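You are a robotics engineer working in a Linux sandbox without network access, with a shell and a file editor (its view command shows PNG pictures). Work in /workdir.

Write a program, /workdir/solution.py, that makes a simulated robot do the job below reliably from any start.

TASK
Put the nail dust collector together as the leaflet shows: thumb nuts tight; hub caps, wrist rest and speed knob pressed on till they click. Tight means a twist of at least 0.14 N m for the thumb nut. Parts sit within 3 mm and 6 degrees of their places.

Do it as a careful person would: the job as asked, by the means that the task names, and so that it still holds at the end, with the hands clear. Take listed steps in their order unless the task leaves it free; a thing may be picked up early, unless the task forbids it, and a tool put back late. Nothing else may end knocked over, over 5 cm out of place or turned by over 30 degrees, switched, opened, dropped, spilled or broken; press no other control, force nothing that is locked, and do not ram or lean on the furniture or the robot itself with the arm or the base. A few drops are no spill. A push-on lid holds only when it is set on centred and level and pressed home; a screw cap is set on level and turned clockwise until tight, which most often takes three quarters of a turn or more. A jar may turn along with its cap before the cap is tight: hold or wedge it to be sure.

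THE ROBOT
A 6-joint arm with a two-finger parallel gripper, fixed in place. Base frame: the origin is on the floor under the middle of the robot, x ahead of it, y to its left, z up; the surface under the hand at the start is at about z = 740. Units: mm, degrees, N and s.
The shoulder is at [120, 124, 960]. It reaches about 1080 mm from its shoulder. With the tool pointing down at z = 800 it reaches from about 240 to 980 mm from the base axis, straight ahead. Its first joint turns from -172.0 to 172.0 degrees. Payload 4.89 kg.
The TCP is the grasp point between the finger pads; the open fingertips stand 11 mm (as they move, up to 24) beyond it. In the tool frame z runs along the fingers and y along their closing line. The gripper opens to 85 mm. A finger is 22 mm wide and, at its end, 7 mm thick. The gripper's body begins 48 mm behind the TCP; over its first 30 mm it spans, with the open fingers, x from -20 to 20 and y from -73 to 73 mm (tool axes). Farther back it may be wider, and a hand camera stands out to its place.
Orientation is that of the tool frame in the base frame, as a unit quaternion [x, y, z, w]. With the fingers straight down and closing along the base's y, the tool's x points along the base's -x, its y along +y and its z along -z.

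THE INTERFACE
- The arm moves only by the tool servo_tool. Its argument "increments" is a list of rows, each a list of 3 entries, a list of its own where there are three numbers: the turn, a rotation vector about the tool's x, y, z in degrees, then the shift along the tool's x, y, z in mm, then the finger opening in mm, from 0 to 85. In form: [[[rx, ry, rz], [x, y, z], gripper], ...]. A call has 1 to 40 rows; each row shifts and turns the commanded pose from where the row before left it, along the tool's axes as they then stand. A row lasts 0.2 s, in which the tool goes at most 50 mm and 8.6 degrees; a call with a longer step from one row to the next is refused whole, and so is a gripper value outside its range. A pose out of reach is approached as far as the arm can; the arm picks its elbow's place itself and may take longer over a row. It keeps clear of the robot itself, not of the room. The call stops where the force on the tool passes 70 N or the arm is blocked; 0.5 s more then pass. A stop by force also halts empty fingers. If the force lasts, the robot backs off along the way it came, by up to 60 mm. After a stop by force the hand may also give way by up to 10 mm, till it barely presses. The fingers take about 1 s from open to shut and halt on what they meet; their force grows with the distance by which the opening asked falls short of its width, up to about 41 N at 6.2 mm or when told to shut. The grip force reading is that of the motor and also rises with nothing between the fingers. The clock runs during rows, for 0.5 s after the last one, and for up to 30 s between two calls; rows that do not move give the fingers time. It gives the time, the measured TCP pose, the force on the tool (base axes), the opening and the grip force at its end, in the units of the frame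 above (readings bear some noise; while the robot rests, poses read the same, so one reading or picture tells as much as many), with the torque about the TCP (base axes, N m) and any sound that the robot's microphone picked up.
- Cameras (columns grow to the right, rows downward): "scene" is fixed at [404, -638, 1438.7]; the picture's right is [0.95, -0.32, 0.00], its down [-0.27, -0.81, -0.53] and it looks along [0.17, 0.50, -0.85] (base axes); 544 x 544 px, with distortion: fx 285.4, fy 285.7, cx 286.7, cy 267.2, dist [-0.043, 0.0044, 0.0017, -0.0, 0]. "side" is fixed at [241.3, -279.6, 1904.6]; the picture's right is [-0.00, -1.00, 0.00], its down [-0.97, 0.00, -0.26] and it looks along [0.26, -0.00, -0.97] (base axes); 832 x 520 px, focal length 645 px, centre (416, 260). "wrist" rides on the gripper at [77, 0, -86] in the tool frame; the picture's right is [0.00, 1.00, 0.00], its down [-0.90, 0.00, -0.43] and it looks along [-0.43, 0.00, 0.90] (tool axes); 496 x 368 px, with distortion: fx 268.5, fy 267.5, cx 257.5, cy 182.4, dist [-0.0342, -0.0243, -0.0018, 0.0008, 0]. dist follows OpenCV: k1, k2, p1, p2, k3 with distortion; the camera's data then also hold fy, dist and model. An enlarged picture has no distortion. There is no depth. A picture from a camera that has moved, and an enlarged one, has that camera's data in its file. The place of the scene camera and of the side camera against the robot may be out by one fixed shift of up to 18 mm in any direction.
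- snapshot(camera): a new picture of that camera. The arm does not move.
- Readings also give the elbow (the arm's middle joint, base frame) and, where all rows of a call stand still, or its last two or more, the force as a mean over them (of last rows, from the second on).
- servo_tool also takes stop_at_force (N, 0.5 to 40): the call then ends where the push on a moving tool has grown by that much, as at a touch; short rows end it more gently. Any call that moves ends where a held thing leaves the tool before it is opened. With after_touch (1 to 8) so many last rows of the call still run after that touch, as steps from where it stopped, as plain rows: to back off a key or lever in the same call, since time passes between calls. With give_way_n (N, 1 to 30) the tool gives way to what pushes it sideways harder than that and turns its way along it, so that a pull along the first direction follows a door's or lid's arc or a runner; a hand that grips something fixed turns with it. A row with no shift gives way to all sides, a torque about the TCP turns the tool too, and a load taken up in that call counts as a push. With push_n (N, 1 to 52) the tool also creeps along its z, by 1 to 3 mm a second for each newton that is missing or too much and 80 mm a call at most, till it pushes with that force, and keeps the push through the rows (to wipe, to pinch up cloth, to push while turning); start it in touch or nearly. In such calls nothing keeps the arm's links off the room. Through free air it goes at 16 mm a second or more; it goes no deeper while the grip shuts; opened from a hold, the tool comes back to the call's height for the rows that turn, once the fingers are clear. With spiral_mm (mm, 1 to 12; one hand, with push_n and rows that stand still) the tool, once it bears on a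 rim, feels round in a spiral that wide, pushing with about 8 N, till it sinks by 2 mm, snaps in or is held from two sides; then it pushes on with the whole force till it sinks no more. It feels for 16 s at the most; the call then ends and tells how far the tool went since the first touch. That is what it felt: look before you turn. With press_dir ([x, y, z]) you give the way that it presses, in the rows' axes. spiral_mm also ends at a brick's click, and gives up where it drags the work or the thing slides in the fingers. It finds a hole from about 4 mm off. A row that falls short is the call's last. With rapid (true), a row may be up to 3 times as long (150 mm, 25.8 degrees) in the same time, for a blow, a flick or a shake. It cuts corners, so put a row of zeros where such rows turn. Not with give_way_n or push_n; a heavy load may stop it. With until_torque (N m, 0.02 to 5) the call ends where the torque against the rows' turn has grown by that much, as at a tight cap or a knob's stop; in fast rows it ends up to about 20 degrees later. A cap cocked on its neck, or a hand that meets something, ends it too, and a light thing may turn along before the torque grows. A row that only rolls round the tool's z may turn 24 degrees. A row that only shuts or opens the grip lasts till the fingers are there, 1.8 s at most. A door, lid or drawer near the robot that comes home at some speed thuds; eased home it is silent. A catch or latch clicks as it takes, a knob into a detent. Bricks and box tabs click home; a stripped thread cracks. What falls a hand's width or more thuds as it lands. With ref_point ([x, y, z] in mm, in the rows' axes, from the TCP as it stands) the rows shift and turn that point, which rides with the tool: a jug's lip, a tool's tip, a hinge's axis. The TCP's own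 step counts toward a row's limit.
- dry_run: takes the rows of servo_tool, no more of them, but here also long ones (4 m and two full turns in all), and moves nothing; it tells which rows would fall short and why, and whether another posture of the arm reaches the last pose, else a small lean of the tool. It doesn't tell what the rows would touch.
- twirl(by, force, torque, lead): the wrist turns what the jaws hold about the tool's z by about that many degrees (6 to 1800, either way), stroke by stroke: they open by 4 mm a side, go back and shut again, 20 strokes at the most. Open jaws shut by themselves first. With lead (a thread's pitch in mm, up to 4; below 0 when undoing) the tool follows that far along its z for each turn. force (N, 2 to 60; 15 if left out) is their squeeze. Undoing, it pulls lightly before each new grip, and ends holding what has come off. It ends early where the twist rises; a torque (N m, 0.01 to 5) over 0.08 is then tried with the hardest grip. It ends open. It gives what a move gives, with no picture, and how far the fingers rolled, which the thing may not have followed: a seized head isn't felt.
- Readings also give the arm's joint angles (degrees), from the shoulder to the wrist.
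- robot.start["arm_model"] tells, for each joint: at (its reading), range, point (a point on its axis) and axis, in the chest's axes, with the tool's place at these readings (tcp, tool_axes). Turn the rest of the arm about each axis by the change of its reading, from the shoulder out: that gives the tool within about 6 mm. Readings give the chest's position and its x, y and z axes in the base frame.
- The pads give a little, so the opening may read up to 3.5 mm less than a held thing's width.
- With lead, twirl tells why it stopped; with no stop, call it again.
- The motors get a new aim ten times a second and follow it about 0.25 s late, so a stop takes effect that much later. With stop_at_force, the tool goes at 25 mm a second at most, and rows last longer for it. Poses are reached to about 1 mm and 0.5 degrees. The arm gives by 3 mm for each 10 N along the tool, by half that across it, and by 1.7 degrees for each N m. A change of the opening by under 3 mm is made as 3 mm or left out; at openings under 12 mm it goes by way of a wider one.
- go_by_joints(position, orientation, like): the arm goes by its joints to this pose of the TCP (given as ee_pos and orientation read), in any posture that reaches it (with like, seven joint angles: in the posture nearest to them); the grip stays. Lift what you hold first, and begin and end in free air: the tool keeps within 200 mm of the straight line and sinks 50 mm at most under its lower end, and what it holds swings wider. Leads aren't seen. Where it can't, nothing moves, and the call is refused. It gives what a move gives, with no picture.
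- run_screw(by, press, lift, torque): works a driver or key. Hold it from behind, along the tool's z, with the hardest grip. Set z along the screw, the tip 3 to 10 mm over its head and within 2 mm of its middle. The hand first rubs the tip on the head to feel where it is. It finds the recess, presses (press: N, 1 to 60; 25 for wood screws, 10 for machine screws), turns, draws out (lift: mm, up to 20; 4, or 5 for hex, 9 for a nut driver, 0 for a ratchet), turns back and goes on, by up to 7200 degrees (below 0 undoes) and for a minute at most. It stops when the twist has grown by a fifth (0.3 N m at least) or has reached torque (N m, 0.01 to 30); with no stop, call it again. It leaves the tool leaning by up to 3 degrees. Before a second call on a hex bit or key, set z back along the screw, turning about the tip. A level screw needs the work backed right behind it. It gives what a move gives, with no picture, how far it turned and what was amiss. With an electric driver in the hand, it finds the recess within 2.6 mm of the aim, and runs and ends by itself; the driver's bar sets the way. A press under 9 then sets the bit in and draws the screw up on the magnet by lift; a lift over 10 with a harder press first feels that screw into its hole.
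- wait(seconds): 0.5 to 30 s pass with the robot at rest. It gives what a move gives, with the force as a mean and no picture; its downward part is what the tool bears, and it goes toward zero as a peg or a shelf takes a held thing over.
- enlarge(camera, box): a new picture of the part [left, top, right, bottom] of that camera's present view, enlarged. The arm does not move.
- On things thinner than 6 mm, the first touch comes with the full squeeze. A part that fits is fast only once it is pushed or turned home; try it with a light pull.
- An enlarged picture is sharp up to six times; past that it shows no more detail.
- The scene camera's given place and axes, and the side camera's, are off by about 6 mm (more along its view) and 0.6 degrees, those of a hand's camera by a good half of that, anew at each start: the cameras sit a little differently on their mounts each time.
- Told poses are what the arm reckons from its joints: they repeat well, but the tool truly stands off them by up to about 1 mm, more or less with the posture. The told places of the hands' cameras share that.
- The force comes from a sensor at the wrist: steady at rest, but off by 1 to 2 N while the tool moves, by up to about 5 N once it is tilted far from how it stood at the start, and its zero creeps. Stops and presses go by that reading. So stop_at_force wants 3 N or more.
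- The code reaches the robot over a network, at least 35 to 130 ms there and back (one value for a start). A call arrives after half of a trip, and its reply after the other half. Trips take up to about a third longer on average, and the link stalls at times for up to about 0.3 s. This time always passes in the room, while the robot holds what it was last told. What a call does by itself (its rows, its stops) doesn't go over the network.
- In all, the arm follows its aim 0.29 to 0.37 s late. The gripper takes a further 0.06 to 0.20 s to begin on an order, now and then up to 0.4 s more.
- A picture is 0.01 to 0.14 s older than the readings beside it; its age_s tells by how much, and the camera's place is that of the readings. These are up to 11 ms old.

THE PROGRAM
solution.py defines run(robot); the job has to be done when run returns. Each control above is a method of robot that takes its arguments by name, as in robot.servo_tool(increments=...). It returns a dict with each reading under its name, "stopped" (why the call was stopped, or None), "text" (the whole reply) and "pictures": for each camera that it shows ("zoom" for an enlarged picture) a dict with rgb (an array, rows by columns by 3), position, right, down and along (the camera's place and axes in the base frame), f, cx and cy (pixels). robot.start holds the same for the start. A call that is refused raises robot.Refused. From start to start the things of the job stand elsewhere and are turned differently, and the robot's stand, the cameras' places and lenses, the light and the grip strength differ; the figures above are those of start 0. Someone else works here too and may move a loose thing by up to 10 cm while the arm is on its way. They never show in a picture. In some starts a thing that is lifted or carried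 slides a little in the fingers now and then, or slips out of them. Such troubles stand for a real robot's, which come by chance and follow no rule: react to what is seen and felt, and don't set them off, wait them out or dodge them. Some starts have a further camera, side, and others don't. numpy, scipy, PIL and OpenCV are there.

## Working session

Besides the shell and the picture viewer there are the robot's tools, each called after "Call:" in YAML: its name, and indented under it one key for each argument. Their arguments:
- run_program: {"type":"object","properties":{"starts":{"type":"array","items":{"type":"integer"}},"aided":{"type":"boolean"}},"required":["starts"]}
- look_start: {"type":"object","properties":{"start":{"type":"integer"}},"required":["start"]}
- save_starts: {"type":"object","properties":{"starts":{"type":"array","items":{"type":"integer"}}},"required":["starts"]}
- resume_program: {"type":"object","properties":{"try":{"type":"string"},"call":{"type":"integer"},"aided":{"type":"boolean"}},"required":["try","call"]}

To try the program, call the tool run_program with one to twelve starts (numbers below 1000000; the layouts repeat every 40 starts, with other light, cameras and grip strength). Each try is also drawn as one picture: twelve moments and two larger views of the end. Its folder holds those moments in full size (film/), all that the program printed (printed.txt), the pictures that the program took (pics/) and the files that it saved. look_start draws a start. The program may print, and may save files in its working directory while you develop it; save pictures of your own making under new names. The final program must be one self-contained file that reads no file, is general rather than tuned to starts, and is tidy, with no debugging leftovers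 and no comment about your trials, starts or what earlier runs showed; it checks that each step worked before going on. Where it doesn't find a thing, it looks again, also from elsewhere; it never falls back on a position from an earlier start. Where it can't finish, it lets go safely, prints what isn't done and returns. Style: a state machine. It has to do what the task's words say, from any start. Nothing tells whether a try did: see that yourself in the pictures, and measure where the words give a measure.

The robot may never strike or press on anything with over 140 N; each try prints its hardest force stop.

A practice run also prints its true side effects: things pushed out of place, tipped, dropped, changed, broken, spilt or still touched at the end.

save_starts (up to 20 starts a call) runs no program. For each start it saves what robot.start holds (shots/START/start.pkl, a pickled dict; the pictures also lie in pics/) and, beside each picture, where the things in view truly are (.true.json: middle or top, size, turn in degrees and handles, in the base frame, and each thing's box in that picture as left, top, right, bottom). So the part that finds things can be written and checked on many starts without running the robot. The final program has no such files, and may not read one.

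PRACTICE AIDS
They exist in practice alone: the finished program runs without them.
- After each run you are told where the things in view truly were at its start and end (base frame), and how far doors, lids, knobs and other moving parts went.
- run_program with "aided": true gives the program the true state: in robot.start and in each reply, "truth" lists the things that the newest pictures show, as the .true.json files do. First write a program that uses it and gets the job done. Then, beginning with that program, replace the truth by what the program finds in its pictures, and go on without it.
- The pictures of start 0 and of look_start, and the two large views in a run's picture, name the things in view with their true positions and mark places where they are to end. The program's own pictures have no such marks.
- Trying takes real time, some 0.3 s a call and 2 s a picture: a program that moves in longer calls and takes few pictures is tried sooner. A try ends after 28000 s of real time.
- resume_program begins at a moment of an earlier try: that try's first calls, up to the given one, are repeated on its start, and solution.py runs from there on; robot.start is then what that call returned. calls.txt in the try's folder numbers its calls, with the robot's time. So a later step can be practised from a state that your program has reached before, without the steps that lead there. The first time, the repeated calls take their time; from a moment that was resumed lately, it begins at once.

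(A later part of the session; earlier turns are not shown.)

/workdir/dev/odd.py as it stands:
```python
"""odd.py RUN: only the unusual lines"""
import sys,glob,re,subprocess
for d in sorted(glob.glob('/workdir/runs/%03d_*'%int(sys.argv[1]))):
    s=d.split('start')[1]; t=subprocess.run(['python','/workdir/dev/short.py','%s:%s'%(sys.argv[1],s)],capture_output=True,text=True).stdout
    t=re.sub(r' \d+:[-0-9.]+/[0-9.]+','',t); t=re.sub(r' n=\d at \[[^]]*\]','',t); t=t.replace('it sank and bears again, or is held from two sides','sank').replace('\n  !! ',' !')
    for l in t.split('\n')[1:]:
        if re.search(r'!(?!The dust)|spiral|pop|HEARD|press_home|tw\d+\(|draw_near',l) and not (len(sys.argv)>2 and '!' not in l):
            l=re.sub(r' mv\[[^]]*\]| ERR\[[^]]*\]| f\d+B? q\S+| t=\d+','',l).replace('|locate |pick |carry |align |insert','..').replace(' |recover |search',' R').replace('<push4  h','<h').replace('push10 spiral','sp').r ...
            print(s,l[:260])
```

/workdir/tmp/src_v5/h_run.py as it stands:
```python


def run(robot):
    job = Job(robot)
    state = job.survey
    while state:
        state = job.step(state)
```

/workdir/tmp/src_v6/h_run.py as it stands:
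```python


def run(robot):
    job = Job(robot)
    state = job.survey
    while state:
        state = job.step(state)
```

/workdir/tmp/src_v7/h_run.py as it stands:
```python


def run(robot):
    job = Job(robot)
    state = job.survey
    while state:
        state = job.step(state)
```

Call:
run_program:
  starts: [1007,1008,1015,1029,1111,1066,1080,1059,1115,1041,1037,1117]
  aided: true

```text
start 1007: the program ran to its end; ended at 1755 s after 523 calls; force stops 0; side effects: none; picture: runs/037_start1007/film.png
truly, at the start (base frame, mm): dust collector base middle [598.0, -243.0, 794.0], turned -90.0 degrees; fan motor middle [687.0, -44.0, 766.0], turned -45.0 degrees; fan rotor middle [578.0, -464.0, 749.0], turned -87.0 degrees; fan motor middle [435.0, -242.0, 766.0], turned 123.0 degrees; fan rotor middle [438.0, -593.0, 749.0], turned 7.0 degrees; fan duct middle [814.0, 102.0, 781.0], turned -111.0 degrees; pleated filter middle [558.0, 14.0, 751.0], turned -73.0 degrees; grille middle [698.0, -579.0, 748.0], turned -87.0 degrees; hub cap middle [437.0, -450.0, 746.0], turned 134.0 degrees; hub cap middle [786.0, -476.0, 746.0], turned -47.0 degrees; thumb nut middle [803.0, -57.0, 746.0], turned 31.0 degrees; thumb nut middle [784.0, -259.0, 746.0], turned -50.0 degrees; thumb nut middle [775.0, -379.0, 746.0], turned -5.0 degrees; thumb nut middle [462.0, -311.0, 746.0], turned -94.0 degrees; wrist rest middle [419.0, -80.0, 767.0], turned 106.0 degrees; speed knob middle [543.0, -547.0, 748.0], turned -11.0 degrees
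truly, at the end (base frame, mm): dust collector base middle [597.0, -242.0, 794.0], turned -90.0 degrees; fan motor middle [624.0, -197.0, 778.0], turned 0.0 degrees; fan rotor middle [624.0, -288.0, 787.0], turned -71.0 degrees; fan motor middle [624.0, -288.0, 778.0], turned 180.0 degrees; fan rotor middle [624.0, -197.0, 787.0], turned 46.0 degrees; fan duct middle [624.0, -242.0, 793.0], turned -90.0 degrees; pleated filter middle [625.0, -243.0, 823.0], turned -90.0 degrees; grille middle [624.0, -242.0, 843.0], turned -90.0 degrees; hub cap middle [624.0, -288.0, 803.0], turned 159.0 degrees; hub cap middle [624.0, -197.0, 803.0], turned -46.0 degrees; thumb nut middle [592.0, -133.0, 844.0], turned -10.0 degrees; thumb nut middle [656.0, -133.0, 844.0], turned -151.0 degrees; thumb nut middle [591.0, -351.0, 844.0], turned -50.0 degrees; thumb nut middle [655.0, -351.0, 844.0], turned -137.0 degrees; wrist rest middle [536.0, -217.0, 801.0], turned 90.0 degrees; speed knob middle [535.0, -330.0, 782.0], turned -62.0 degrees
END #523 report left 0 setbacks 4

start 1008: the program ran to its end; ended at 1561 s after 449 calls; force stops 0; side effects: none; picture: runs/037_start1008/film.png
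truly, at the start (base frame, mm): dust collector base middle [604.0, -410.0, 794.0], turned -90.0 degrees; fan motor middle [409.0, -218.0, 766.0], turned -39.0 degrees; fan rotor middle [545.0, -622.0, 749.0], turned 38.0 degrees; fan motor middle [409.0, -492.0, 766.0], turned 21.0 degrees; fan rotor middle [433.0, -770.0, 749.0], turned 99.0 degrees; fan duct middle [693.0, -145.0, 781.0], turned -88.0 degrees; pleated filter middle [562.0, -169.0, 751.0], turned -85.0 degrees; grille middle [696.0, -801.0, 748.0], turned 80.0 degrees; hub cap middle [442.0, -650.0, 746.0], turned -91.0 degrees; hub cap middle [451.0, -592.0, 746.0], turned 70.0 degrees; thumb nut middle [731.0, -345.0, 746.0], turned 159.0 degrees; thumb nut middle [780.0, -187.0, 746.0], turned 111.0 degrees; thumb nut middle [764.0, -412.0, 746.0], turned 52.0 degrees; thumb nut middle [652.0, -575.0, 746.0], turned 158.0 degrees; wrist rest middle [418.0, -52.0, 767.0], turned 72.0 degrees; speed knob middle [579.0, -841.0, 748.0], turned 170.0 degrees
truly, at the end (base frame, mm): dust collector base middle [604.0, -409.0, 794.0], turned -90.0 degrees; fan motor middle [631.0, -455.0, 778.0], turned -90.0 degrees; fan rotor middle [631.0, -456.0, 787.0], turned 53.0 degrees; fan motor middle [631.0, -363.0, 778.0], turned 90.0 degrees; fan rotor middle [631.0, -364.0, 787.0], turned 134.0 degrees; fan duct middle [631.0, -410.0, 793.0], turned -90.0 degrees; pleated filter middle [631.0, -410.0, 823.0], turned -90.0 degrees; grille middle [631.0, -409.0, 843.0], turned -90.0 degrees; hub cap middle [631.0, -363.0, 803.0], turned -60.0 degrees; hub cap middle [631.0, -455.0, 803.0], turned 84.0 degrees; thumb nut middle [599.0, -300.0, 844.0], turned 125.0 degrees; thumb nut middle [663.0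, -518.0, 844.0], turned 33.0 degrees; thumb nut middle [663.0, -300.0, 844.0], turned 11.0 degrees; thumb nut middle [599.0, -518.0, 844.0], turned 58.0 degrees; wrist rest middle [543.0, -385.0, 801.0], turned 90.0 degrees; speed knob middle [543.0, -498.0, 782.0], turned -139.0 degrees
END #449 report left 0 setbacks 1

start 1015: the program ran to its end; ended at 1585 s after 454 calls; force stops 0; side effects: none; picture: runs/037_start1015/film.png
truly, at the start (base frame, mm): dust collector base middle [670.0, -323.0, 794.0], turned -180.0 degrees; fan motor middle [563.0, -178.0, 766.0], turned -43.0 degrees; fan rotor middle [621.0, -511.0, 749.0], turned -88.0 degrees; fan motor middle [528.0, -460.0, 766.0], turned -27.0 degrees; fan rotor middle [475.0, -621.0, 749.0], turned 94.0 degrees; fan duct middle [718.0, -44.0, 781.0], turned -93.0 degrees; pleated filter middle [602.0, -45.0, 751.0], turned -90.0 degrees; grille middle [749.0, -570.0, 748.0], turned -97.0 degrees; hub cap middle [459.0, -440.0, 746.0], turned 164.0 degrees; hub cap middle [481.0, -305.0, 746.0], turned 28.0 degrees; thumb nut middle [836.0, -73.0, 746.0], turned 0.0 degrees; thumb nut middle [827.0, -365.0, 746.0], turned -171.0 degrees; thumb nut middle [827.0, -123.0, 746.0], turned 151.0 degrees; thumb nut middle [482.0, -251.0, 746.0], turned 82.0 degrees; wrist rest middle [496.0, -22.0, 767.0], turned -102.0 degrees; speed knob middle [471.0, -544.0, 748.0], turned 148.0 degrees
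truly, at the end (base frame, mm): dust collector base middle [671.0, -316.0, 794.0], turned -179.0 degrees; fan motor middle [625.0, -344.0, 778.0], turned -89.0 degrees; fan rotor middle [625.0, -344.0, 787.0], turned -83.0 degrees; fan motor middle [717.0, -343.0, 778.0], turned 1.0 degrees; fan rotor middle [717.0, -343.0, 787.0], turned 143.0 degrees; fan duct middle [672.0, -343.0, 793.0], turned 1.0 degrees; pleated filter middle [672.0, -342.0, 823.0], turned -179.0 degrees; grille middle [671.0, -343.0, 843.0], turned -179.0 degrees; hub cap middle [717.0, -343.0, 803.0], turned -177.0 degrees; hub cap middle [625.0, -344.0, 803.0], turned 25.0 degrees; thumb nut middle [562.0, -313.0, 844.0], turned -59.0 degrees; thumb nut middle [781.0, -374.0, 844.0], turned 141.0 degrees; thumb nut middle [780.0, -310.0, 844.0], turned 98.0 degrees; thumb nut middle [563.0, -377.0, 844.0], turned 26.0 degrees; wrist rest middle [695.0, -255.0, 801.0], turned -179.0 degrees; speed knob middle [582.0, -256.0, 782.0], turned 173.0 degrees
END #454 report left 0 setbacks 3

start 1029: the program ran to its end; ended at 1650 s after 483 calls; force stops 0; side effects: none; picture: runs/037_start1029/film.png
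truly, at the start (base frame, mm): dust collector base middle [672.0, -475.0, 794.0], turned -93.0 degrees; fan motor middle [527.0, -413.0, 766.0], turned -13.0 degrees; fan rotor middle [652.0, -671.0, 749.0], turned -94.0 degrees; fan motor middle [480.0, -594.0, 766.0], turned 103.0 degrees; fan rotor middle [602.0, -794.0, 749.0], turned -153.0 degrees; fan duct middle [798.0, -229.0, 781.0], turned -79.0 degrees; pleated filter middle [649.0, -212.0, 751.0], turned -102.0 degrees; grille middle [773.0, -771.0, 748.0], turned -88.0 degrees; hub cap middle [570.0, -705.0, 746.0], turned 52.0 degrees; hub cap middle [507.0, -543.0, 746.0], turned 28.0 degrees; thumb nut middle [839.0, -522.0, 746.0], turned -143.0 degrees; thumb nut middle [813.0, -381.0, 746.0], turned 31.0 degrees; thumb nut middle [506.0, -649.0, 746.0], turned 170.0 degrees; thumb nut middle [891.0, -624.0, 746.0], turned -150.0 degrees; wrist rest middle [521.0, -196.0, 767.0], turned -107.0 degrees; speed knob middle [533.0, -335.0, 748.0], turned -71.0 degrees
truly, at the end (base frame, mm): dust collector base middle [670.0, -471.0, 794.0], turned -94.0 degrees; fan motor middle [694.0, -518.0, 778.0], turned -4.0 degrees; fan rotor middle [699.0, -427.0, 787.0], turned -75.0 degrees; fan motor middle [700.0, -427.0, 778.0], turned 86.0 degrees; fan rotor middle [693.0, -518.0, 787.0], turned -141.0 degrees; fan duct middle [696.0, -472.0, 793.0], turned -94.0 degrees; pleated filter middle [695.0, -473.0, 823.0], turned -94.0 degrees; grille middle [696.0, -473.0, 843.0], turned 86.0 degrees; hub cap middle [700.0, -427.0, 803.0], turned 58.0 degrees; hub cap middle [694.0, -518.0, 803.0], turned 44.0 degrees; thumb nut middle [736.0, -366.0, 844.0], turned 88.0 degrees; thumb nut middle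 [657.0, -579.0, 844.0], turned 91.0 degrees; thumb nut middle [672.0, -362.0, 844.0], turned 58.0 degrees; thumb nut middle [721.0, -583.0, 844.0], turned -69.0 degrees; wrist rest middle [610.0, -442.0, 801.0], turned -94.0 degrees; speed knob middle [603.0, -554.0, 782.0], turned -13.0 degrees
END #483 report left 0 setbacks 1

start 1111: the program ran to its end; ended at 1425 s after 371 calls; force stops 0; side effects: none; picture: runs/037_start1111/film.png
truly, at the start (base frame, mm): dust collector base middle [576.0, -421.0, 794.0], turned -177.0 degrees; fan motor middle [507.0, -251.0, 766.0], turned -33.0 degrees; fan rotor middle [497.0, -595.0, 749.0], turned -80.0 degrees; fan motor middle [324.0, -145.0, 766.0], turned -26.0 degrees; fan rotor middle [421.0, -747.0, 749.0], turned -135.0 degrees; fan duct middle [632.0, -85.0, 781.0], turned -90.0 degrees; pleated filter middle [509.0, -79.0, 751.0], turned -92.0 degrees; grille middle [650.0, -686.0, 748.0], turned -81.0 degrees; hub cap middle [590.0, -262.0, 746.0], turned -77.0 degrees; hub cap middle [351.0, -280.0, 746.0], turned 173.0 degrees; thumb nut middle [726.0, -85.0, 746.0], turned 106.0 degrees; thumb nut middle [693.0, -262.0, 746.0], turned 113.0 degrees; thumb nut middle [733.0, -367.0, 746.0], turned 171.0 degrees; thumb nut middle [381.0, -524.0, 746.0], turned 35.0 degrees; wrist rest middle [402.0, -158.0, 767.0], turned -87.0 degrees; speed knob middle [412.0, -578.0, 748.0], turned 144.0 degrees
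truly, at the end (base frame, mm): dust collector base middle [576.0, -421.0, 794.0], turned -177.0 degrees; fan motor middle [624.0, -445.0, 778.0], turned 3.0 degrees; fan rotor middle [532.0, -450.0, 787.0], turned -68.0 degrees; fan motor middle [532.0, -450.0, 778.0], turned 3.0 degrees; fan duct middle [577.0, -448.0, 793.0], turned 3.0 degrees; pleated filter middle [578.0, -449.0, 823.0], turned -177.0 degrees; grille middle [578.0, -448.0, 843.0], turned 3.0 degrees; hub cap middle [624.0, -445.0, 803.0], turned -89.0 degrees; hub cap middle [532.0, -450.0, 803.0], turned 176.0 degrees; thumb nut middle [684.0, -409.0, 844.0], turned 54.0 degrees; thumb nut middle [688.0, -473.0, 844.0], turned 65.0 degrees; thumb nut middle [467.0, -422.0, 844.0], turned 105.0 degrees; thumb nut middle [471.0, -486.0, 844.0], turned -17.0 degrees; wrist rest middle [597.0, -358.0, 801.0], turned -177.0 degrees; speed knob middle [484.0, -365.0, 782.0], turned 175.0 degrees; leaflet middle [876.0, -359.0, 873.0], turned -89.0 degrees
END #371 report left 0 setbacks 0

start 1066: the program ran to its end; ended at 1617 s after 463 calls; force stops 0; side effects: none; picture: runs/037_start1066/film.png
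truly, at the start (base frame, mm): dust collector base middle [705.0, -310.0, 794.0], turned -86.0 degrees; fan motor middle [504.0, -490.0, 766.0], turned 15.0 degrees; fan rotor middle [748.0, -681.0, 749.0], turned -52.0 degrees; fan motor middle [521.0, -270.0, 766.0], turned 33.0 degrees; fan rotor middle [623.0, -637.0, 749.0], turned 134.0 degrees; fan duct middle [819.0, -33.0, 781.0], turned -75.0 degrees; pleated filter middle [669.0, -37.0, 751.0], turned -84.0 degrees; grille middle [895.0, -645.0, 748.0], turned -81.0 degrees; hub cap middle [582.0, -277.0, 746.0], turned -52.0 degrees; hub cap middle [897.0, -305.0, 746.0], turned -4.0 degrees; thumb nut middle [840.0, -246.0, 746.0], turned 19.0 degrees; thumb nut middle [764.0, -491.0, 746.0], turned -61.0 degrees; thumb nut middle [577.0, -390.0, 746.0], turned -10.0 degrees; thumb nut middle [841.0, -383.0, 746.0], turned 86.0 degrees; wrist rest middle [528.0, -1.0, 767.0], turned 60.0 degrees; speed knob middle [506.0, -145.0, 748.0], turned 136.0 degrees
truly, at the end (base frame, mm): dust collector base middle [705.0, -309.0, 794.0], turned -86.0 degrees; fan motor middle [729.0, -262.0, 778.0], turned 4.0 degrees; fan rotor middle [729.0, -262.0, 787.0], turned -46.0 degrees; fan motor middle [734.0, -353.0, 778.0], turned 94.0 degrees; fan rotor middle [734.0, -353.0, 787.0], turned 160.0 degrees; fan duct middle [732.0, -307.0, 793.0], turned -87.0 degrees; pleated filter middle [732.0, -307.0, 823.0], turned -87.0 degrees; grille middle [733.0, -307.0, 843.0], turned 94.0 degrees; hub cap middle [734.0, -353.0, 803.0], turned -51.0 degrees; hub cap middle [729.0, -262.0, 803.0], turned -2.0 degrees; thumb nut middle [693.0, -200.0, 844.0], turned -5.0 degrees; thumb nut middle [757.0, -196.0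, 844.0], turned -67.0 degrees; thumb nut middle [771.0, -414.0, 844.0], turned -66.0 degrees; thumb nut middle [707.0, -418.0, 844.0], turned 47.0 degrees; wrist rest middle [643.0, -288.0, 801.0], turned 94.0 degrees; speed knob middle [650.0, -401.0, 782.0], turned 170.0 degrees
END #463 report left 0 setbacks 1

start 1080: the program ran to its end; ended at 1534 s after 457 calls; force stops 0; side effects: none; picture: runs/037_start1080/film.png
truly, at the start (base frame, mm): dust collector base middle [654.0, -260.0, 794.0], turned -90.0 degrees; fan motor middle [598.0, -469.0, 766.0], turned -139.0 degrees; fan rotor middle [754.0, -467.0, 749.0], turned -81.0 degrees; fan motor middle [440.0, -167.0, 766.0], turned -150.0 degrees; fan rotor middle [496.0, -560.0, 749.0], turned -51.0 degrees; fan duct middle [790.0, 94.0, 781.0], turned -120.0 degrees; pleated filter middle [607.0, -25.0, 751.0], turned -94.0 degrees; grille middle [784.0, -652.0, 748.0], turned -45.0 degrees; hub cap middle [736.0, -53.0, 746.0], turned 155.0 degrees; hub cap middle [507.0, -143.0, 746.0], turned -61.0 degrees; thumb nut middle [805.0, -332.0, 746.0], turned 128.0 degrees; thumb nut middle [827.0, -499.0, 746.0], turned -60.0 degrees; thumb nut middle [790.0, -284.0, 746.0], turned 4.0 degrees; thumb nut middle [774.0, -210.0, 746.0], turned 175.0 degrees; wrist rest middle [478.0, -11.0, 767.0], turned 66.0 degrees; speed knob middle [517.0, -338.0, 748.0], turned -137.0 degrees
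truly, at the end (base frame, mm): dust collector base middle [654.0, -259.0, 794.0], turned -90.0 degrees; fan motor middle [681.0, -214.0, 778.0], turned -90.0 degrees; fan rotor middle [681.0, -214.0, 787.0], turned -91.0 degrees; fan motor middle [681.0, -306.0, 778.0], turned -90.0 degrees; fan rotor middle [681.0, -306.0, 787.0], turned -20.0 degrees; fan duct middle [681.0, -260.0, 793.0], turned -90.0 degrees; pleated filter middle [682.0, -259.0, 823.0], turned -90.0 degrees; grille middle [681.0, -260.0, 843.0], turned -90.0 degrees; hub cap middle [681.0, -214.0, 803.0], turned 138.0 degrees; hub cap middle [681.0, -306.0, 803.0], turned -58.0 degrees; thumb nut middle [713.0, -150.0, 844.0], turned 115.0 degrees; thumb nut middle [649.0, -369.0, 844.0], turned -94.0 degrees; thumb nut middle [649.0, -151.0, 844.0], turned -25.0 degrees; thumb nut middle [713.0, -368.0, 844.0], turned 101.0 degrees; wrist rest middle [593.0, -235.0, 801.0], turned 90.0 degrees; speed knob middle [593.0, -348.0, 782.0], turned -168.0 degrees
END #457 report left 0 setbacks 2

start 1059: the program ran to its end; ended at 1734 s after 499 calls; force stops 0; side effects: none; picture: runs/037_start1059/film.png
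truly, at the start (base frame, mm): dust collector base middle [568.0, -327.0, 794.0], turned -91.0 degrees; fan motor middle [363.0, -416.0, 766.0], turned -55.0 degrees; fan rotor middle [494.0, -527.0, 749.0], turned -138.0 degrees; fan motor middle [383.0, -550.0, 766.0], turned -111.0 degrees; fan rotor middle [454.0, -727.0, 749.0], turned -61.0 degrees; fan duct middle [674.0, 59.0, 781.0], turned 119.0 degrees; pleated filter middle [514.0, -51.0, 751.0], turned 90.0 degrees; grille middle [645.0, -694.0, 748.0], turned -82.0 degrees; hub cap middle [709.0, -411.0, 746.0], turned -65.0 degrees; hub cap middle [432.0, -647.0, 746.0], turned 49.0 degrees; thumb nut middle [434.0, -298.0, 746.0], turned -47.0 degrees; thumb nut middle [641.0, -153.0, 746.0], turned -158.0 degrees; thumb nut middle [698.0, -474.0, 746.0], turned -49.0 degrees; thumb nut middle [707.0, -331.0, 746.0], turned -118.0 degrees; wrist rest middle [374.0, -153.0, 767.0], turned -149.0 degrees; speed knob middle [408.0, -483.0, 748.0], turned 27.0 degrees
truly, at the end (base frame, mm): dust collector base middle [568.0, -327.0, 794.0], turned -91.0 degrees; fan motor middle [594.0, -373.0, 778.0], turned -1.0 degrees; fan rotor middle [594.0, -373.0, 787.0], turned -124.0 degrees; fan motor middle [595.0, -281.0, 778.0], turned -91.0 degrees; fan rotor middle [595.0, -280.0, 787.0], turned -36.0 degrees; fan duct middle [595.0, -327.0, 793.0], turned 89.0 degrees; pleated filter middle [595.0, -327.0, 823.0], turned 89.0 degrees; grille middle [595.0, -326.0, 843.0], turned -91.0 degrees; hub cap middle [595.0, -281.0, 803.0], turned -62.0 degrees; hub cap middle [594.0, -373.0, 803.0], turned 81.0 degrees; thumb nut middle [625.0, -437.0, 844.0], turned -93.0 degrees; thumb nut middle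 [564.0, -218.0, 844.0], turned 162.0 degrees; thumb nut middle [561.0, -436.0, 844.0], turned -81.0 degrees; thumb nut middle [628.0, -219.0, 844.0], turned -145.0 degrees; wrist rest middle [507.0, -301.0, 801.0], turned -91.0 degrees; speed knob middle [506.0, -414.0, 782.0], turned -35.0 degrees
END #499 report left 0 setbacks 3

start 1115: the program ran to its end; ended at 1423 s after 398 calls; force stops 0; side effects: none; picture: runs/037_start1115/film.png
truly, at the start (base frame, mm): dust collector base middle [594.0, -438.0, 794.0], turned 90.0 degrees; fan motor middle [380.0, -272.0, 766.0], turned 10.0 degrees; fan rotor middle [557.0, -647.0, 749.0], turned -101.0 degrees; fan motor middle [401.0, -491.0, 766.0], turned 87.0 degrees; fan rotor middle [498.0, -806.0, 749.0], turned 8.0 degrees; fan duct middle [727.0, -149.0, 781.0], turned -110.0 degrees; pleated filter middle [562.0, -114.0, 751.0], turned -98.0 degrees; grille middle [687.0, -746.0, 748.0], turned -89.0 degrees; hub cap middle [384.0, -546.0, 746.0], turned -29.0 degrees; hub cap middle [419.0, -649.0, 746.0], turned -6.0 degrees; thumb nut middle [457.0, -242.0, 746.0], turned 102.0 degrees; thumb nut middle [749.0, -575.0, 746.0], turned 137.0 degrees; thumb nut middle [535.0, -255.0, 746.0], turned 22.0 degrees; thumb nut middle [764.0, -364.0, 746.0], turned 14.0 degrees; wrist rest middle [430.0, -105.0, 767.0], turned 94.0 degrees; speed knob middle [749.0, -474.0, 748.0], turned -32.0 degrees
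truly, at the end (base frame, mm): dust collector base middle [591.0, -438.0, 794.0], turned 90.0 degrees; fan motor middle [565.0, -392.0, 778.0], turned 90.0 degrees; fan rotor middle [565.0, -392.0, 787.0], turned -85.0 degrees; fan motor middle [564.0, -484.0, 778.0], turned 90.0 degrees; fan rotor middle [564.0, -485.0, 787.0], turned 30.0 degrees; fan duct middle [565.0, -438.0, 793.0], turned -90.0 degrees; pleated filter middle [565.0, -438.0, 823.0], turned -90.0 degrees; grille middle [564.0, -438.0, 843.0], turned -90.0 degrees; hub cap middle [565.0, -392.0, 803.0], turned -14.0 degrees; hub cap middle [564.0, -484.0, 803.0], turned 9.0 degrees; thumb nut middle [533.0, -329.0, 844.0], turned 42.0 degrees; thumb nut middle [597.0, -329.0, 844.0], turned 107.0 degrees; thumb nut middle [595.0, -547.0, 844.0], turned -20.0 degrees; thumb nut middle [531.0, -547.0, 844.0], turned -42.0 degrees; wrist rest middle [652.0, -463.0, 801.0], turned 90.0 degrees; speed knob middle [653.0, -350.0, 782.0], turned 8.0 degrees
END #398 report left 0 setbacks 1

start 1041: the program ran to its end; ended at 1387 s after 382 calls; force stops 0; side effects: none; picture: runs/037_start1041/film.png
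truly, at the start (base frame, mm): dust collector base middle [647.0, -305.0, 794.0], turned -75.0 degrees; fan motor middle [402.0, -445.0, 766.0], turned -75.0 degrees; fan rotor middle [443.0, -575.0, 749.0], turned -55.0 degrees; fan motor middle [553.0, -505.0, 766.0], turned -36.0 degrees; fan rotor middle [504.0, -733.0, 749.0], turned -148.0 degrees; fan duct middle [701.0, -50.0, 781.0], turned 91.0 degrees; pleated filter middle [554.0, -5.0, 751.0], turned -85.0 degrees; grille middle [685.0, -619.0, 748.0], turned -87.0 degrees; hub cap middle [443.0, -238.0, 746.0], turned 103.0 degrees; hub cap middle [502.0, -360.0, 746.0], turned -63.0 degrees; thumb nut middle [785.0, -132.0, 746.0], turned -150.0 degrees; thumb nut middle [502.0, -310.0, 746.0], turned -25.0 degrees; thumb nut middle [595.0, -585.0, 746.0], turned -23.0 degrees; thumb nut middle [797.0, -568.0, 746.0], turned -101.0 degrees; wrist rest middle [415.0, -111.0, 767.0], turned 52.0 degrees; speed knob middle [434.0, -294.0, 748.0], turned 138.0 degrees
truly, at the end (base frame, mm): dust collector base middle [646.0, -304.0, 794.0], turned -76.0 degrees; fan motor middle [684.0, -342.0, 778.0], turned -75.0 degrees; fan rotor middle [684.0, -342.0, 787.0], turned -21.0 degrees; fan motor middle [661.0, -253.0, 778.0], turned 14.0 degrees; fan rotor middle [660.0, -253.0, 787.0], turned -109.0 degrees; fan duct middle [673.0, -298.0, 793.0], turned 104.0 degrees; pleated filter middle [674.0, -298.0, 823.0], turned -76.0 degrees; grille middle [673.0, -298.0, 843.0], turned -75.0 degrees; hub cap middle [684.0, -342.0, 803.0], turned 121.0 degrees; hub cap middle [661.0, -253.0, 803.0], turned -50.0 degrees; thumb nut middle [614.0, -200.0, 844.0], turned 169.0 degrees; thumb nut middle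 [731.0, -395.0, 844.0], turned -67.0 degrees; thumb nut middle [676.0, -184.0, 844.0], turned -40.0 degrees; thumb nut middle [669.0, -411.0, 844.0], turned 165.0 degrees; wrist rest middle [581.0, -295.0, 801.0], turned 105.0 degrees; speed knob middle [609.0, -405.0, 782.0], turned -154.0 degrees
END #382 report left 0 setbacks 0

start 1037: the program ran to its end; ended at 1499 s after 421 calls; force stops 0; side effects: none; picture: runs/037_start1037/film.png
truly, at the start (base frame, mm): dust collector base middle [589.0, -376.0, 794.0], turned -87.0 degrees; fan motor middle [387.0, -39.0, 766.0], turned 82.0 degrees; fan rotor middle [603.0, -564.0, 749.0], turned -82.0 degrees; fan motor middle [410.0, -283.0, 766.0], turned -14.0 degrees; fan rotor middle [491.0, -741.0, 749.0], turned -4.0 degrees; fan duct middle [725.0, -124.0, 781.0], turned -87.0 degrees; pleated filter middle [595.0, -98.0, 751.0], turned 97.0 degrees; grille middle [747.0, -701.0, 748.0], turned -14.0 degrees; hub cap middle [466.0, -596.0, 746.0], turned -92.0 degrees; hub cap middle [395.0, -475.0, 746.0], turned -95.0 degrees; thumb nut middle [393.0, -340.0, 746.0], turned -4.0 degrees; thumb nut middle [723.0, -284.0, 746.0], turned 172.0 degrees; thumb nut middle [708.0, -580.0, 746.0], turned -37.0 degrees; thumb nut middle [441.0, -526.0, 746.0], turned -113.0 degrees; wrist rest middle [463.0, -133.0, 767.0], turned -78.0 degrees; speed knob middle [747.0, -517.0, 748.0], turned 111.0 degrees
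truly, at the end (base frame, mm): dust collector base middle [589.0, -375.0, 794.0], turned -87.0 degrees; fan motor middle [618.0, -419.0, 778.0], turned 93.0 degrees; fan rotor middle [619.0, -419.0, 787.0], turned -73.0 degrees; fan motor middle [614.0, -328.0, 778.0], turned 3.0 degrees; fan rotor middle [614.0, -329.0, 787.0], turned 19.0 degrees; fan duct middle [616.0, -374.0, 793.0], turned -87.0 degrees; pleated filter middle [616.0, -374.0, 823.0], turned 93.0 degrees; grille middle [617.0, -374.0, 843.0], turned 94.0 degrees; hub cap middle [614.0, -328.0, 803.0], turned -74.0 degrees; hub cap middle [618.0, -419.0, 803.0], turned -81.0 degrees; thumb nut middle [654.0, -481.0, 844.0], turned 96.0 degrees; thumb nut middle [642.0, -263.0, 844.0], turned 28.0 degrees; thumb nut middle [590.0, -485.0, 844.0], turned 45.0 degrees; thumb nut middle [578.0, -267.0, 844.0], turned 123.0 degrees; wrist rest middle [527.0, -354.0, 801.0], turned -87.0 degrees; speed knob middle [533.0, -467.0, 782.0], turned 86.0 degrees
END #421 report left 0 setbacks 1

start 1117: the program ran to its end; ended at 1358 s after 377 calls; force stops 0; side effects: none; picture: runs/037_start1117/film.png
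truly, at the start (base frame, mm): dust collector base middle [589.0, -376.0, 794.0], turned -87.0 degrees; fan motor middle [387.0, -39.0, 766.0], turned 82.0 degrees; fan rotor middle [603.0, -564.0, 749.0], turned -82.0 degrees; fan motor middle [410.0, -283.0, 766.0], turned -14.0 degrees; fan rotor middle [491.0, -741.0, 749.0], turned -4.0 degrees; fan duct middle [725.0, -124.0, 781.0], turned -87.0 degrees; pleated filter middle [595.0, -98.0, 751.0], turned 97.0 degrees; grille middle [747.0, -701.0, 748.0], turned -14.0 degrees; hub cap middle [466.0, -596.0, 746.0], turned -92.0 degrees; hub cap middle [395.0, -475.0, 746.0], turned -95.0 degrees; thumb nut middle [393.0, -340.0, 746.0], turned -4.0 degrees; thumb nut middle [723.0, -284.0, 746.0], turned 172.0 degrees; thumb nut middle [708.0, -580.0, 746.0], turned -37.0 degrees; thumb nut middle [441.0, -526.0, 746.0], turned -113.0 degrees; wrist rest middle [463.0, -133.0, 767.0], turned -78.0 degrees; speed knob middle [747.0, -517.0, 748.0], turned 111.0 degrees
truly, at the end (base frame, mm): dust collector base middle [589.0, -375.0, 794.0], turned -87.0 degrees; fan motor middle [619.0, -419.0, 778.0], turned 93.0 degrees; fan rotor middle [618.0, -419.0, 787.0], turned -68.0 degrees; fan motor middle [613.0, -328.0, 778.0], turned 3.0 degrees; fan rotor middle [613.0, -328.0, 787.0], turned 19.0 degrees; fan duct middle [616.0, -373.0, 793.0], turned -87.0 degrees; pleated filter middle [616.0, -374.0, 823.0], turned 93.0 degrees; grille middle [617.0, -373.0, 843.0], turned 93.0 degrees; hub cap middle [613.0, -328.0, 803.0], turned -76.0 degrees; hub cap middle [619.0, -419.0, 803.0], turned -78.0 degrees; thumb nut middle [654.0, -481.0, 844.0], turned -49.0 degrees; thumb nut middle [642.0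, -263.0, 844.0], turned 137.0 degrees; thumb nut middle [591.0, -484.0, 844.0], turned -63.0 degrees; thumb nut middle [578.0, -267.0, 844.0], turned -134.0 degrees; wrist rest middle [527.0, -354.0, 801.0], turned -87.0 degrees; speed knob middle [533.0, -467.0, 782.0], turned 86.0 degrees
END #377 report left 0 setbacks 0
```

```bash
cd /workdir && python dev/odd.py 31 | grep -E "!|revisit|ABORT" | cut -c1-260
```

```text
(no output)
```

```bash
cd /workdir && python dev/odd.py 37 | grep -E "!|revisit|ABORT" | cut -c1-220 | head -50
```

```text
1007 #26 fan motor |locate |pick |lift |carry <the held thing left the tool h60.3> !carry: the fan motor slipped out of the fingers R st14/15 !settle0 fan motor -> tilt 0 z 21 true tilt 0 err [0.8 0.7 1.4] 23s
1007 #80 fan motor |locate |pick |lift |carry <the held thing left the tool h114.8 thud> !carry: the fan motor slipped out of the fingers R st14/14 !settle1 fan motor -> tilt 0 z 0 true tilt 0 err [0.8 0.2 0. ] 10s
1007 #194 hub cap |locate |pick |lift |carry <the held thing left the tool h27.9> !carry: the hub cap slipped out of the fingers R st10/10 !settle2 hub cap -> tilt 0 z -0 true tilt 0 err [0.7 0.3 0.5] 13s
1007 #288 grille |locate |pick |lift |carry <the held thing left the tool h33.7> !carry: the grille slipped out of the fingers R st7/7 !settle3 grille -> tilt 0 z 0 true tilt 0 err [ 0.8 -0.3 0. ] 7s
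1007 #494 wrist rest |revisit |press_home <h> <push30  h snap> <h>
1008 #235 thumb nut |locate |pick !pick: the fingers didn't close on the thumb nut R st6/6 !settle0 thumb nut -> tilt 0 z -0 true tilt 0 err [0.7 0.2 0.5] 24s
1008 #418 wrist rest |revisit |press_home <h> <push30  h snap> <h>
1015 #74 fan rotor |locate |pick |lift |carry |align !align: the fan rotor has moved in the fingers |recover |set_down lean 0 <h-37.8>
1015 #271 thumb nut |locate |pick !pick: the fingers didn't close on the thumb nut R st4/4 !settle0 thumb nut -> tilt 0 z -0 true tilt 0 err [ 0.4 -0.2 0.5] 6s
1015 #418 wrist rest |locate |pick |lift |carry |align |insert <h0.4> |press height 0.4 <push30  h-1.0 snap> <h-1.0> |release height -1.0 |check !check: the wrist rest doesn't sit in its place R
1029 #214 grille |locate |draw_near <h> <push15  h> |search st7/7 !settle0 grille -> tilt 0 z 0 true tilt 0 err [1.4 0.8 0. ] 29s
1029 #435 wrist rest |locate |pick |lift |carry |align |insert <h11.2> <push10  h11.2> <h11.2> <sp sank h1.4> <h1.1> |press height 1.1 <push30  h-0.7 snap> <h-0.7> |release height -0.7 < h pop> |check !check: the wrist r
1029 #474 |revisit |press_home <h> <push30  h snap> <h>
1037 #62 fan rotor |locate |pick !pick: the fingers didn't close on the fan rotor R st13/13 !settle0 fan rotor -> tilt 0 z -0 true tilt 0 err [1.9 1.5 0. ] 15s
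1037 #392 wrist rest |revisit |press_home <h> <push30  h snap> <h>
1059 #26 fan motor |locate |pick |lift |carry <the held thing left the tool h44.8> !carry: the fan motor slipped out of the fingers R st14/15 !settle0 fan motor -> tilt 14 z 13 true tilt 14 err [-0.2 -0.7 1.1] 19s
1059 #62 fan motor |locate |pick |lift |set_down lean 0 <h-10.8> |search st15/15 !settle1 fan motor -> tilt 0 z 0 true tilt 0 err [ 0.5 -0.1 0. ] 25s
1059 #211 fan duct |locate |pick |lift |carry <the held thing left the tool h89.2> !carry: the fan duct slipped out of the fingers R st9/9 !settle2 fan duct -> tilt 0 z 0 true tilt 0 err [-0.4 0.5 0.5] 20s
1059 #320 thumb nut |locate |pick |lift |carry |align |insert <h3.6> |screw height 3.6 tw750 tw750 |release |check !check: the thumb nut doesn't sit in its place R
1059 #468 wrist rest |revisit |press_home <h> <push30  h snap> <h>
1066 #38 fan motor |locate |pick !pick: the fingers didn't close on the fan motor R st15/15 !settle0 fan motor -> tilt 0 z 0 true tilt 0 err [-0.5 0.1 0. ] 15s
1066 #223 grille |locate |draw_near <push15  h> |search st7/7 !settle1 grille -> tilt 0 z 0 true tilt 0 err [-1.3 -0.5 0. ] 22s
1080 #80 fan rotor |locate |pick |lift |carry <the held thing left the tool h109.9 thud> !carry: the fan rotor slipped out of the fingers R st12/12 !settle0 fan rotor -> tilt 0 z -0 true tilt 0 err [-0.5 0.9 0. ] 35s
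1080 #212 grille |locate |pick |lift <the held thing left the tool h-74.6> !lift: the grille slipped out of the fingers R st7/7 !settle1 grille -> tilt 0 z 0 true tilt 0 err [0.7 0.4 0. ] 18s
1115 #244 thumb nut |locate |pick |lift |carry |align |insert <h3.1> |screw height 3.1 tw750 tw750 |release |check !check: the thumb nut doesn't sit in its place R
```

```bash
cd /workdir && wc -l src/*.py && cat build.py | head -80
```

```text
  142 src/a_geometry.py
  190 src/b_parts.py
  319 src/c_vision.py
  244 src/d_search.py
  221 src/e_arm.py
  352 src/f_pilot.py
  477 src/g_job.py
    7 src/h_run.py
 1952 total
"""build.py final | dev [--truth] [--resume RUN CALL [STATE]] [--stop EXPR]"""
import sys,glob,pickle,zlib,base64
a=sys.argv[1:]; src=''.join(open(f).read() for f in sorted(glob.glob('/workdir/src/[a-g]_*.py')))
if a[0]=='final': out=src+open('/workdir/src/h_run.py').read()
else:
    res=''
    if '--resume' in a:
        i=a.index('--resume'); P=pickle.load(open(glob.glob('/workdir/runs/%s_*/points.pkl'%a[i+1])[0],'rb'))
        k=[k for k in P if k[0]==int(a[i+2]) and (len(a)<i+4 or a[i+3].startswith('--') or k[1]==a[i+3])][0]; print('resume',k)
        res=base64.b64encode(zlib.compress(pickle.dumps(P[k]))).decode()
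    stop='lambda job,state: '+a[a.index('--stop')+1] if '--stop' in a else 'None'
    sys.path.insert(0,'/workdir/dev'); from inject import inject
    out=inject(src)+open('/workdir/dev/harness.py').read()+'RESUME=%r\nSETBACKS=%s\nSTOP=%s\n'%(res,a[a.index('--setbacks')+1] if '--setbacks' in a else 24,stop)+open('/workdir/dev/devrun.py').read()
    if '--extra' in a: out+=open(a[a.index('--extra')+1]).read()
open('/workdir/solution.py','w').write(out); compile(out,'solution.py','exec'); print('built',len(out.split('\n')),'lines')
```

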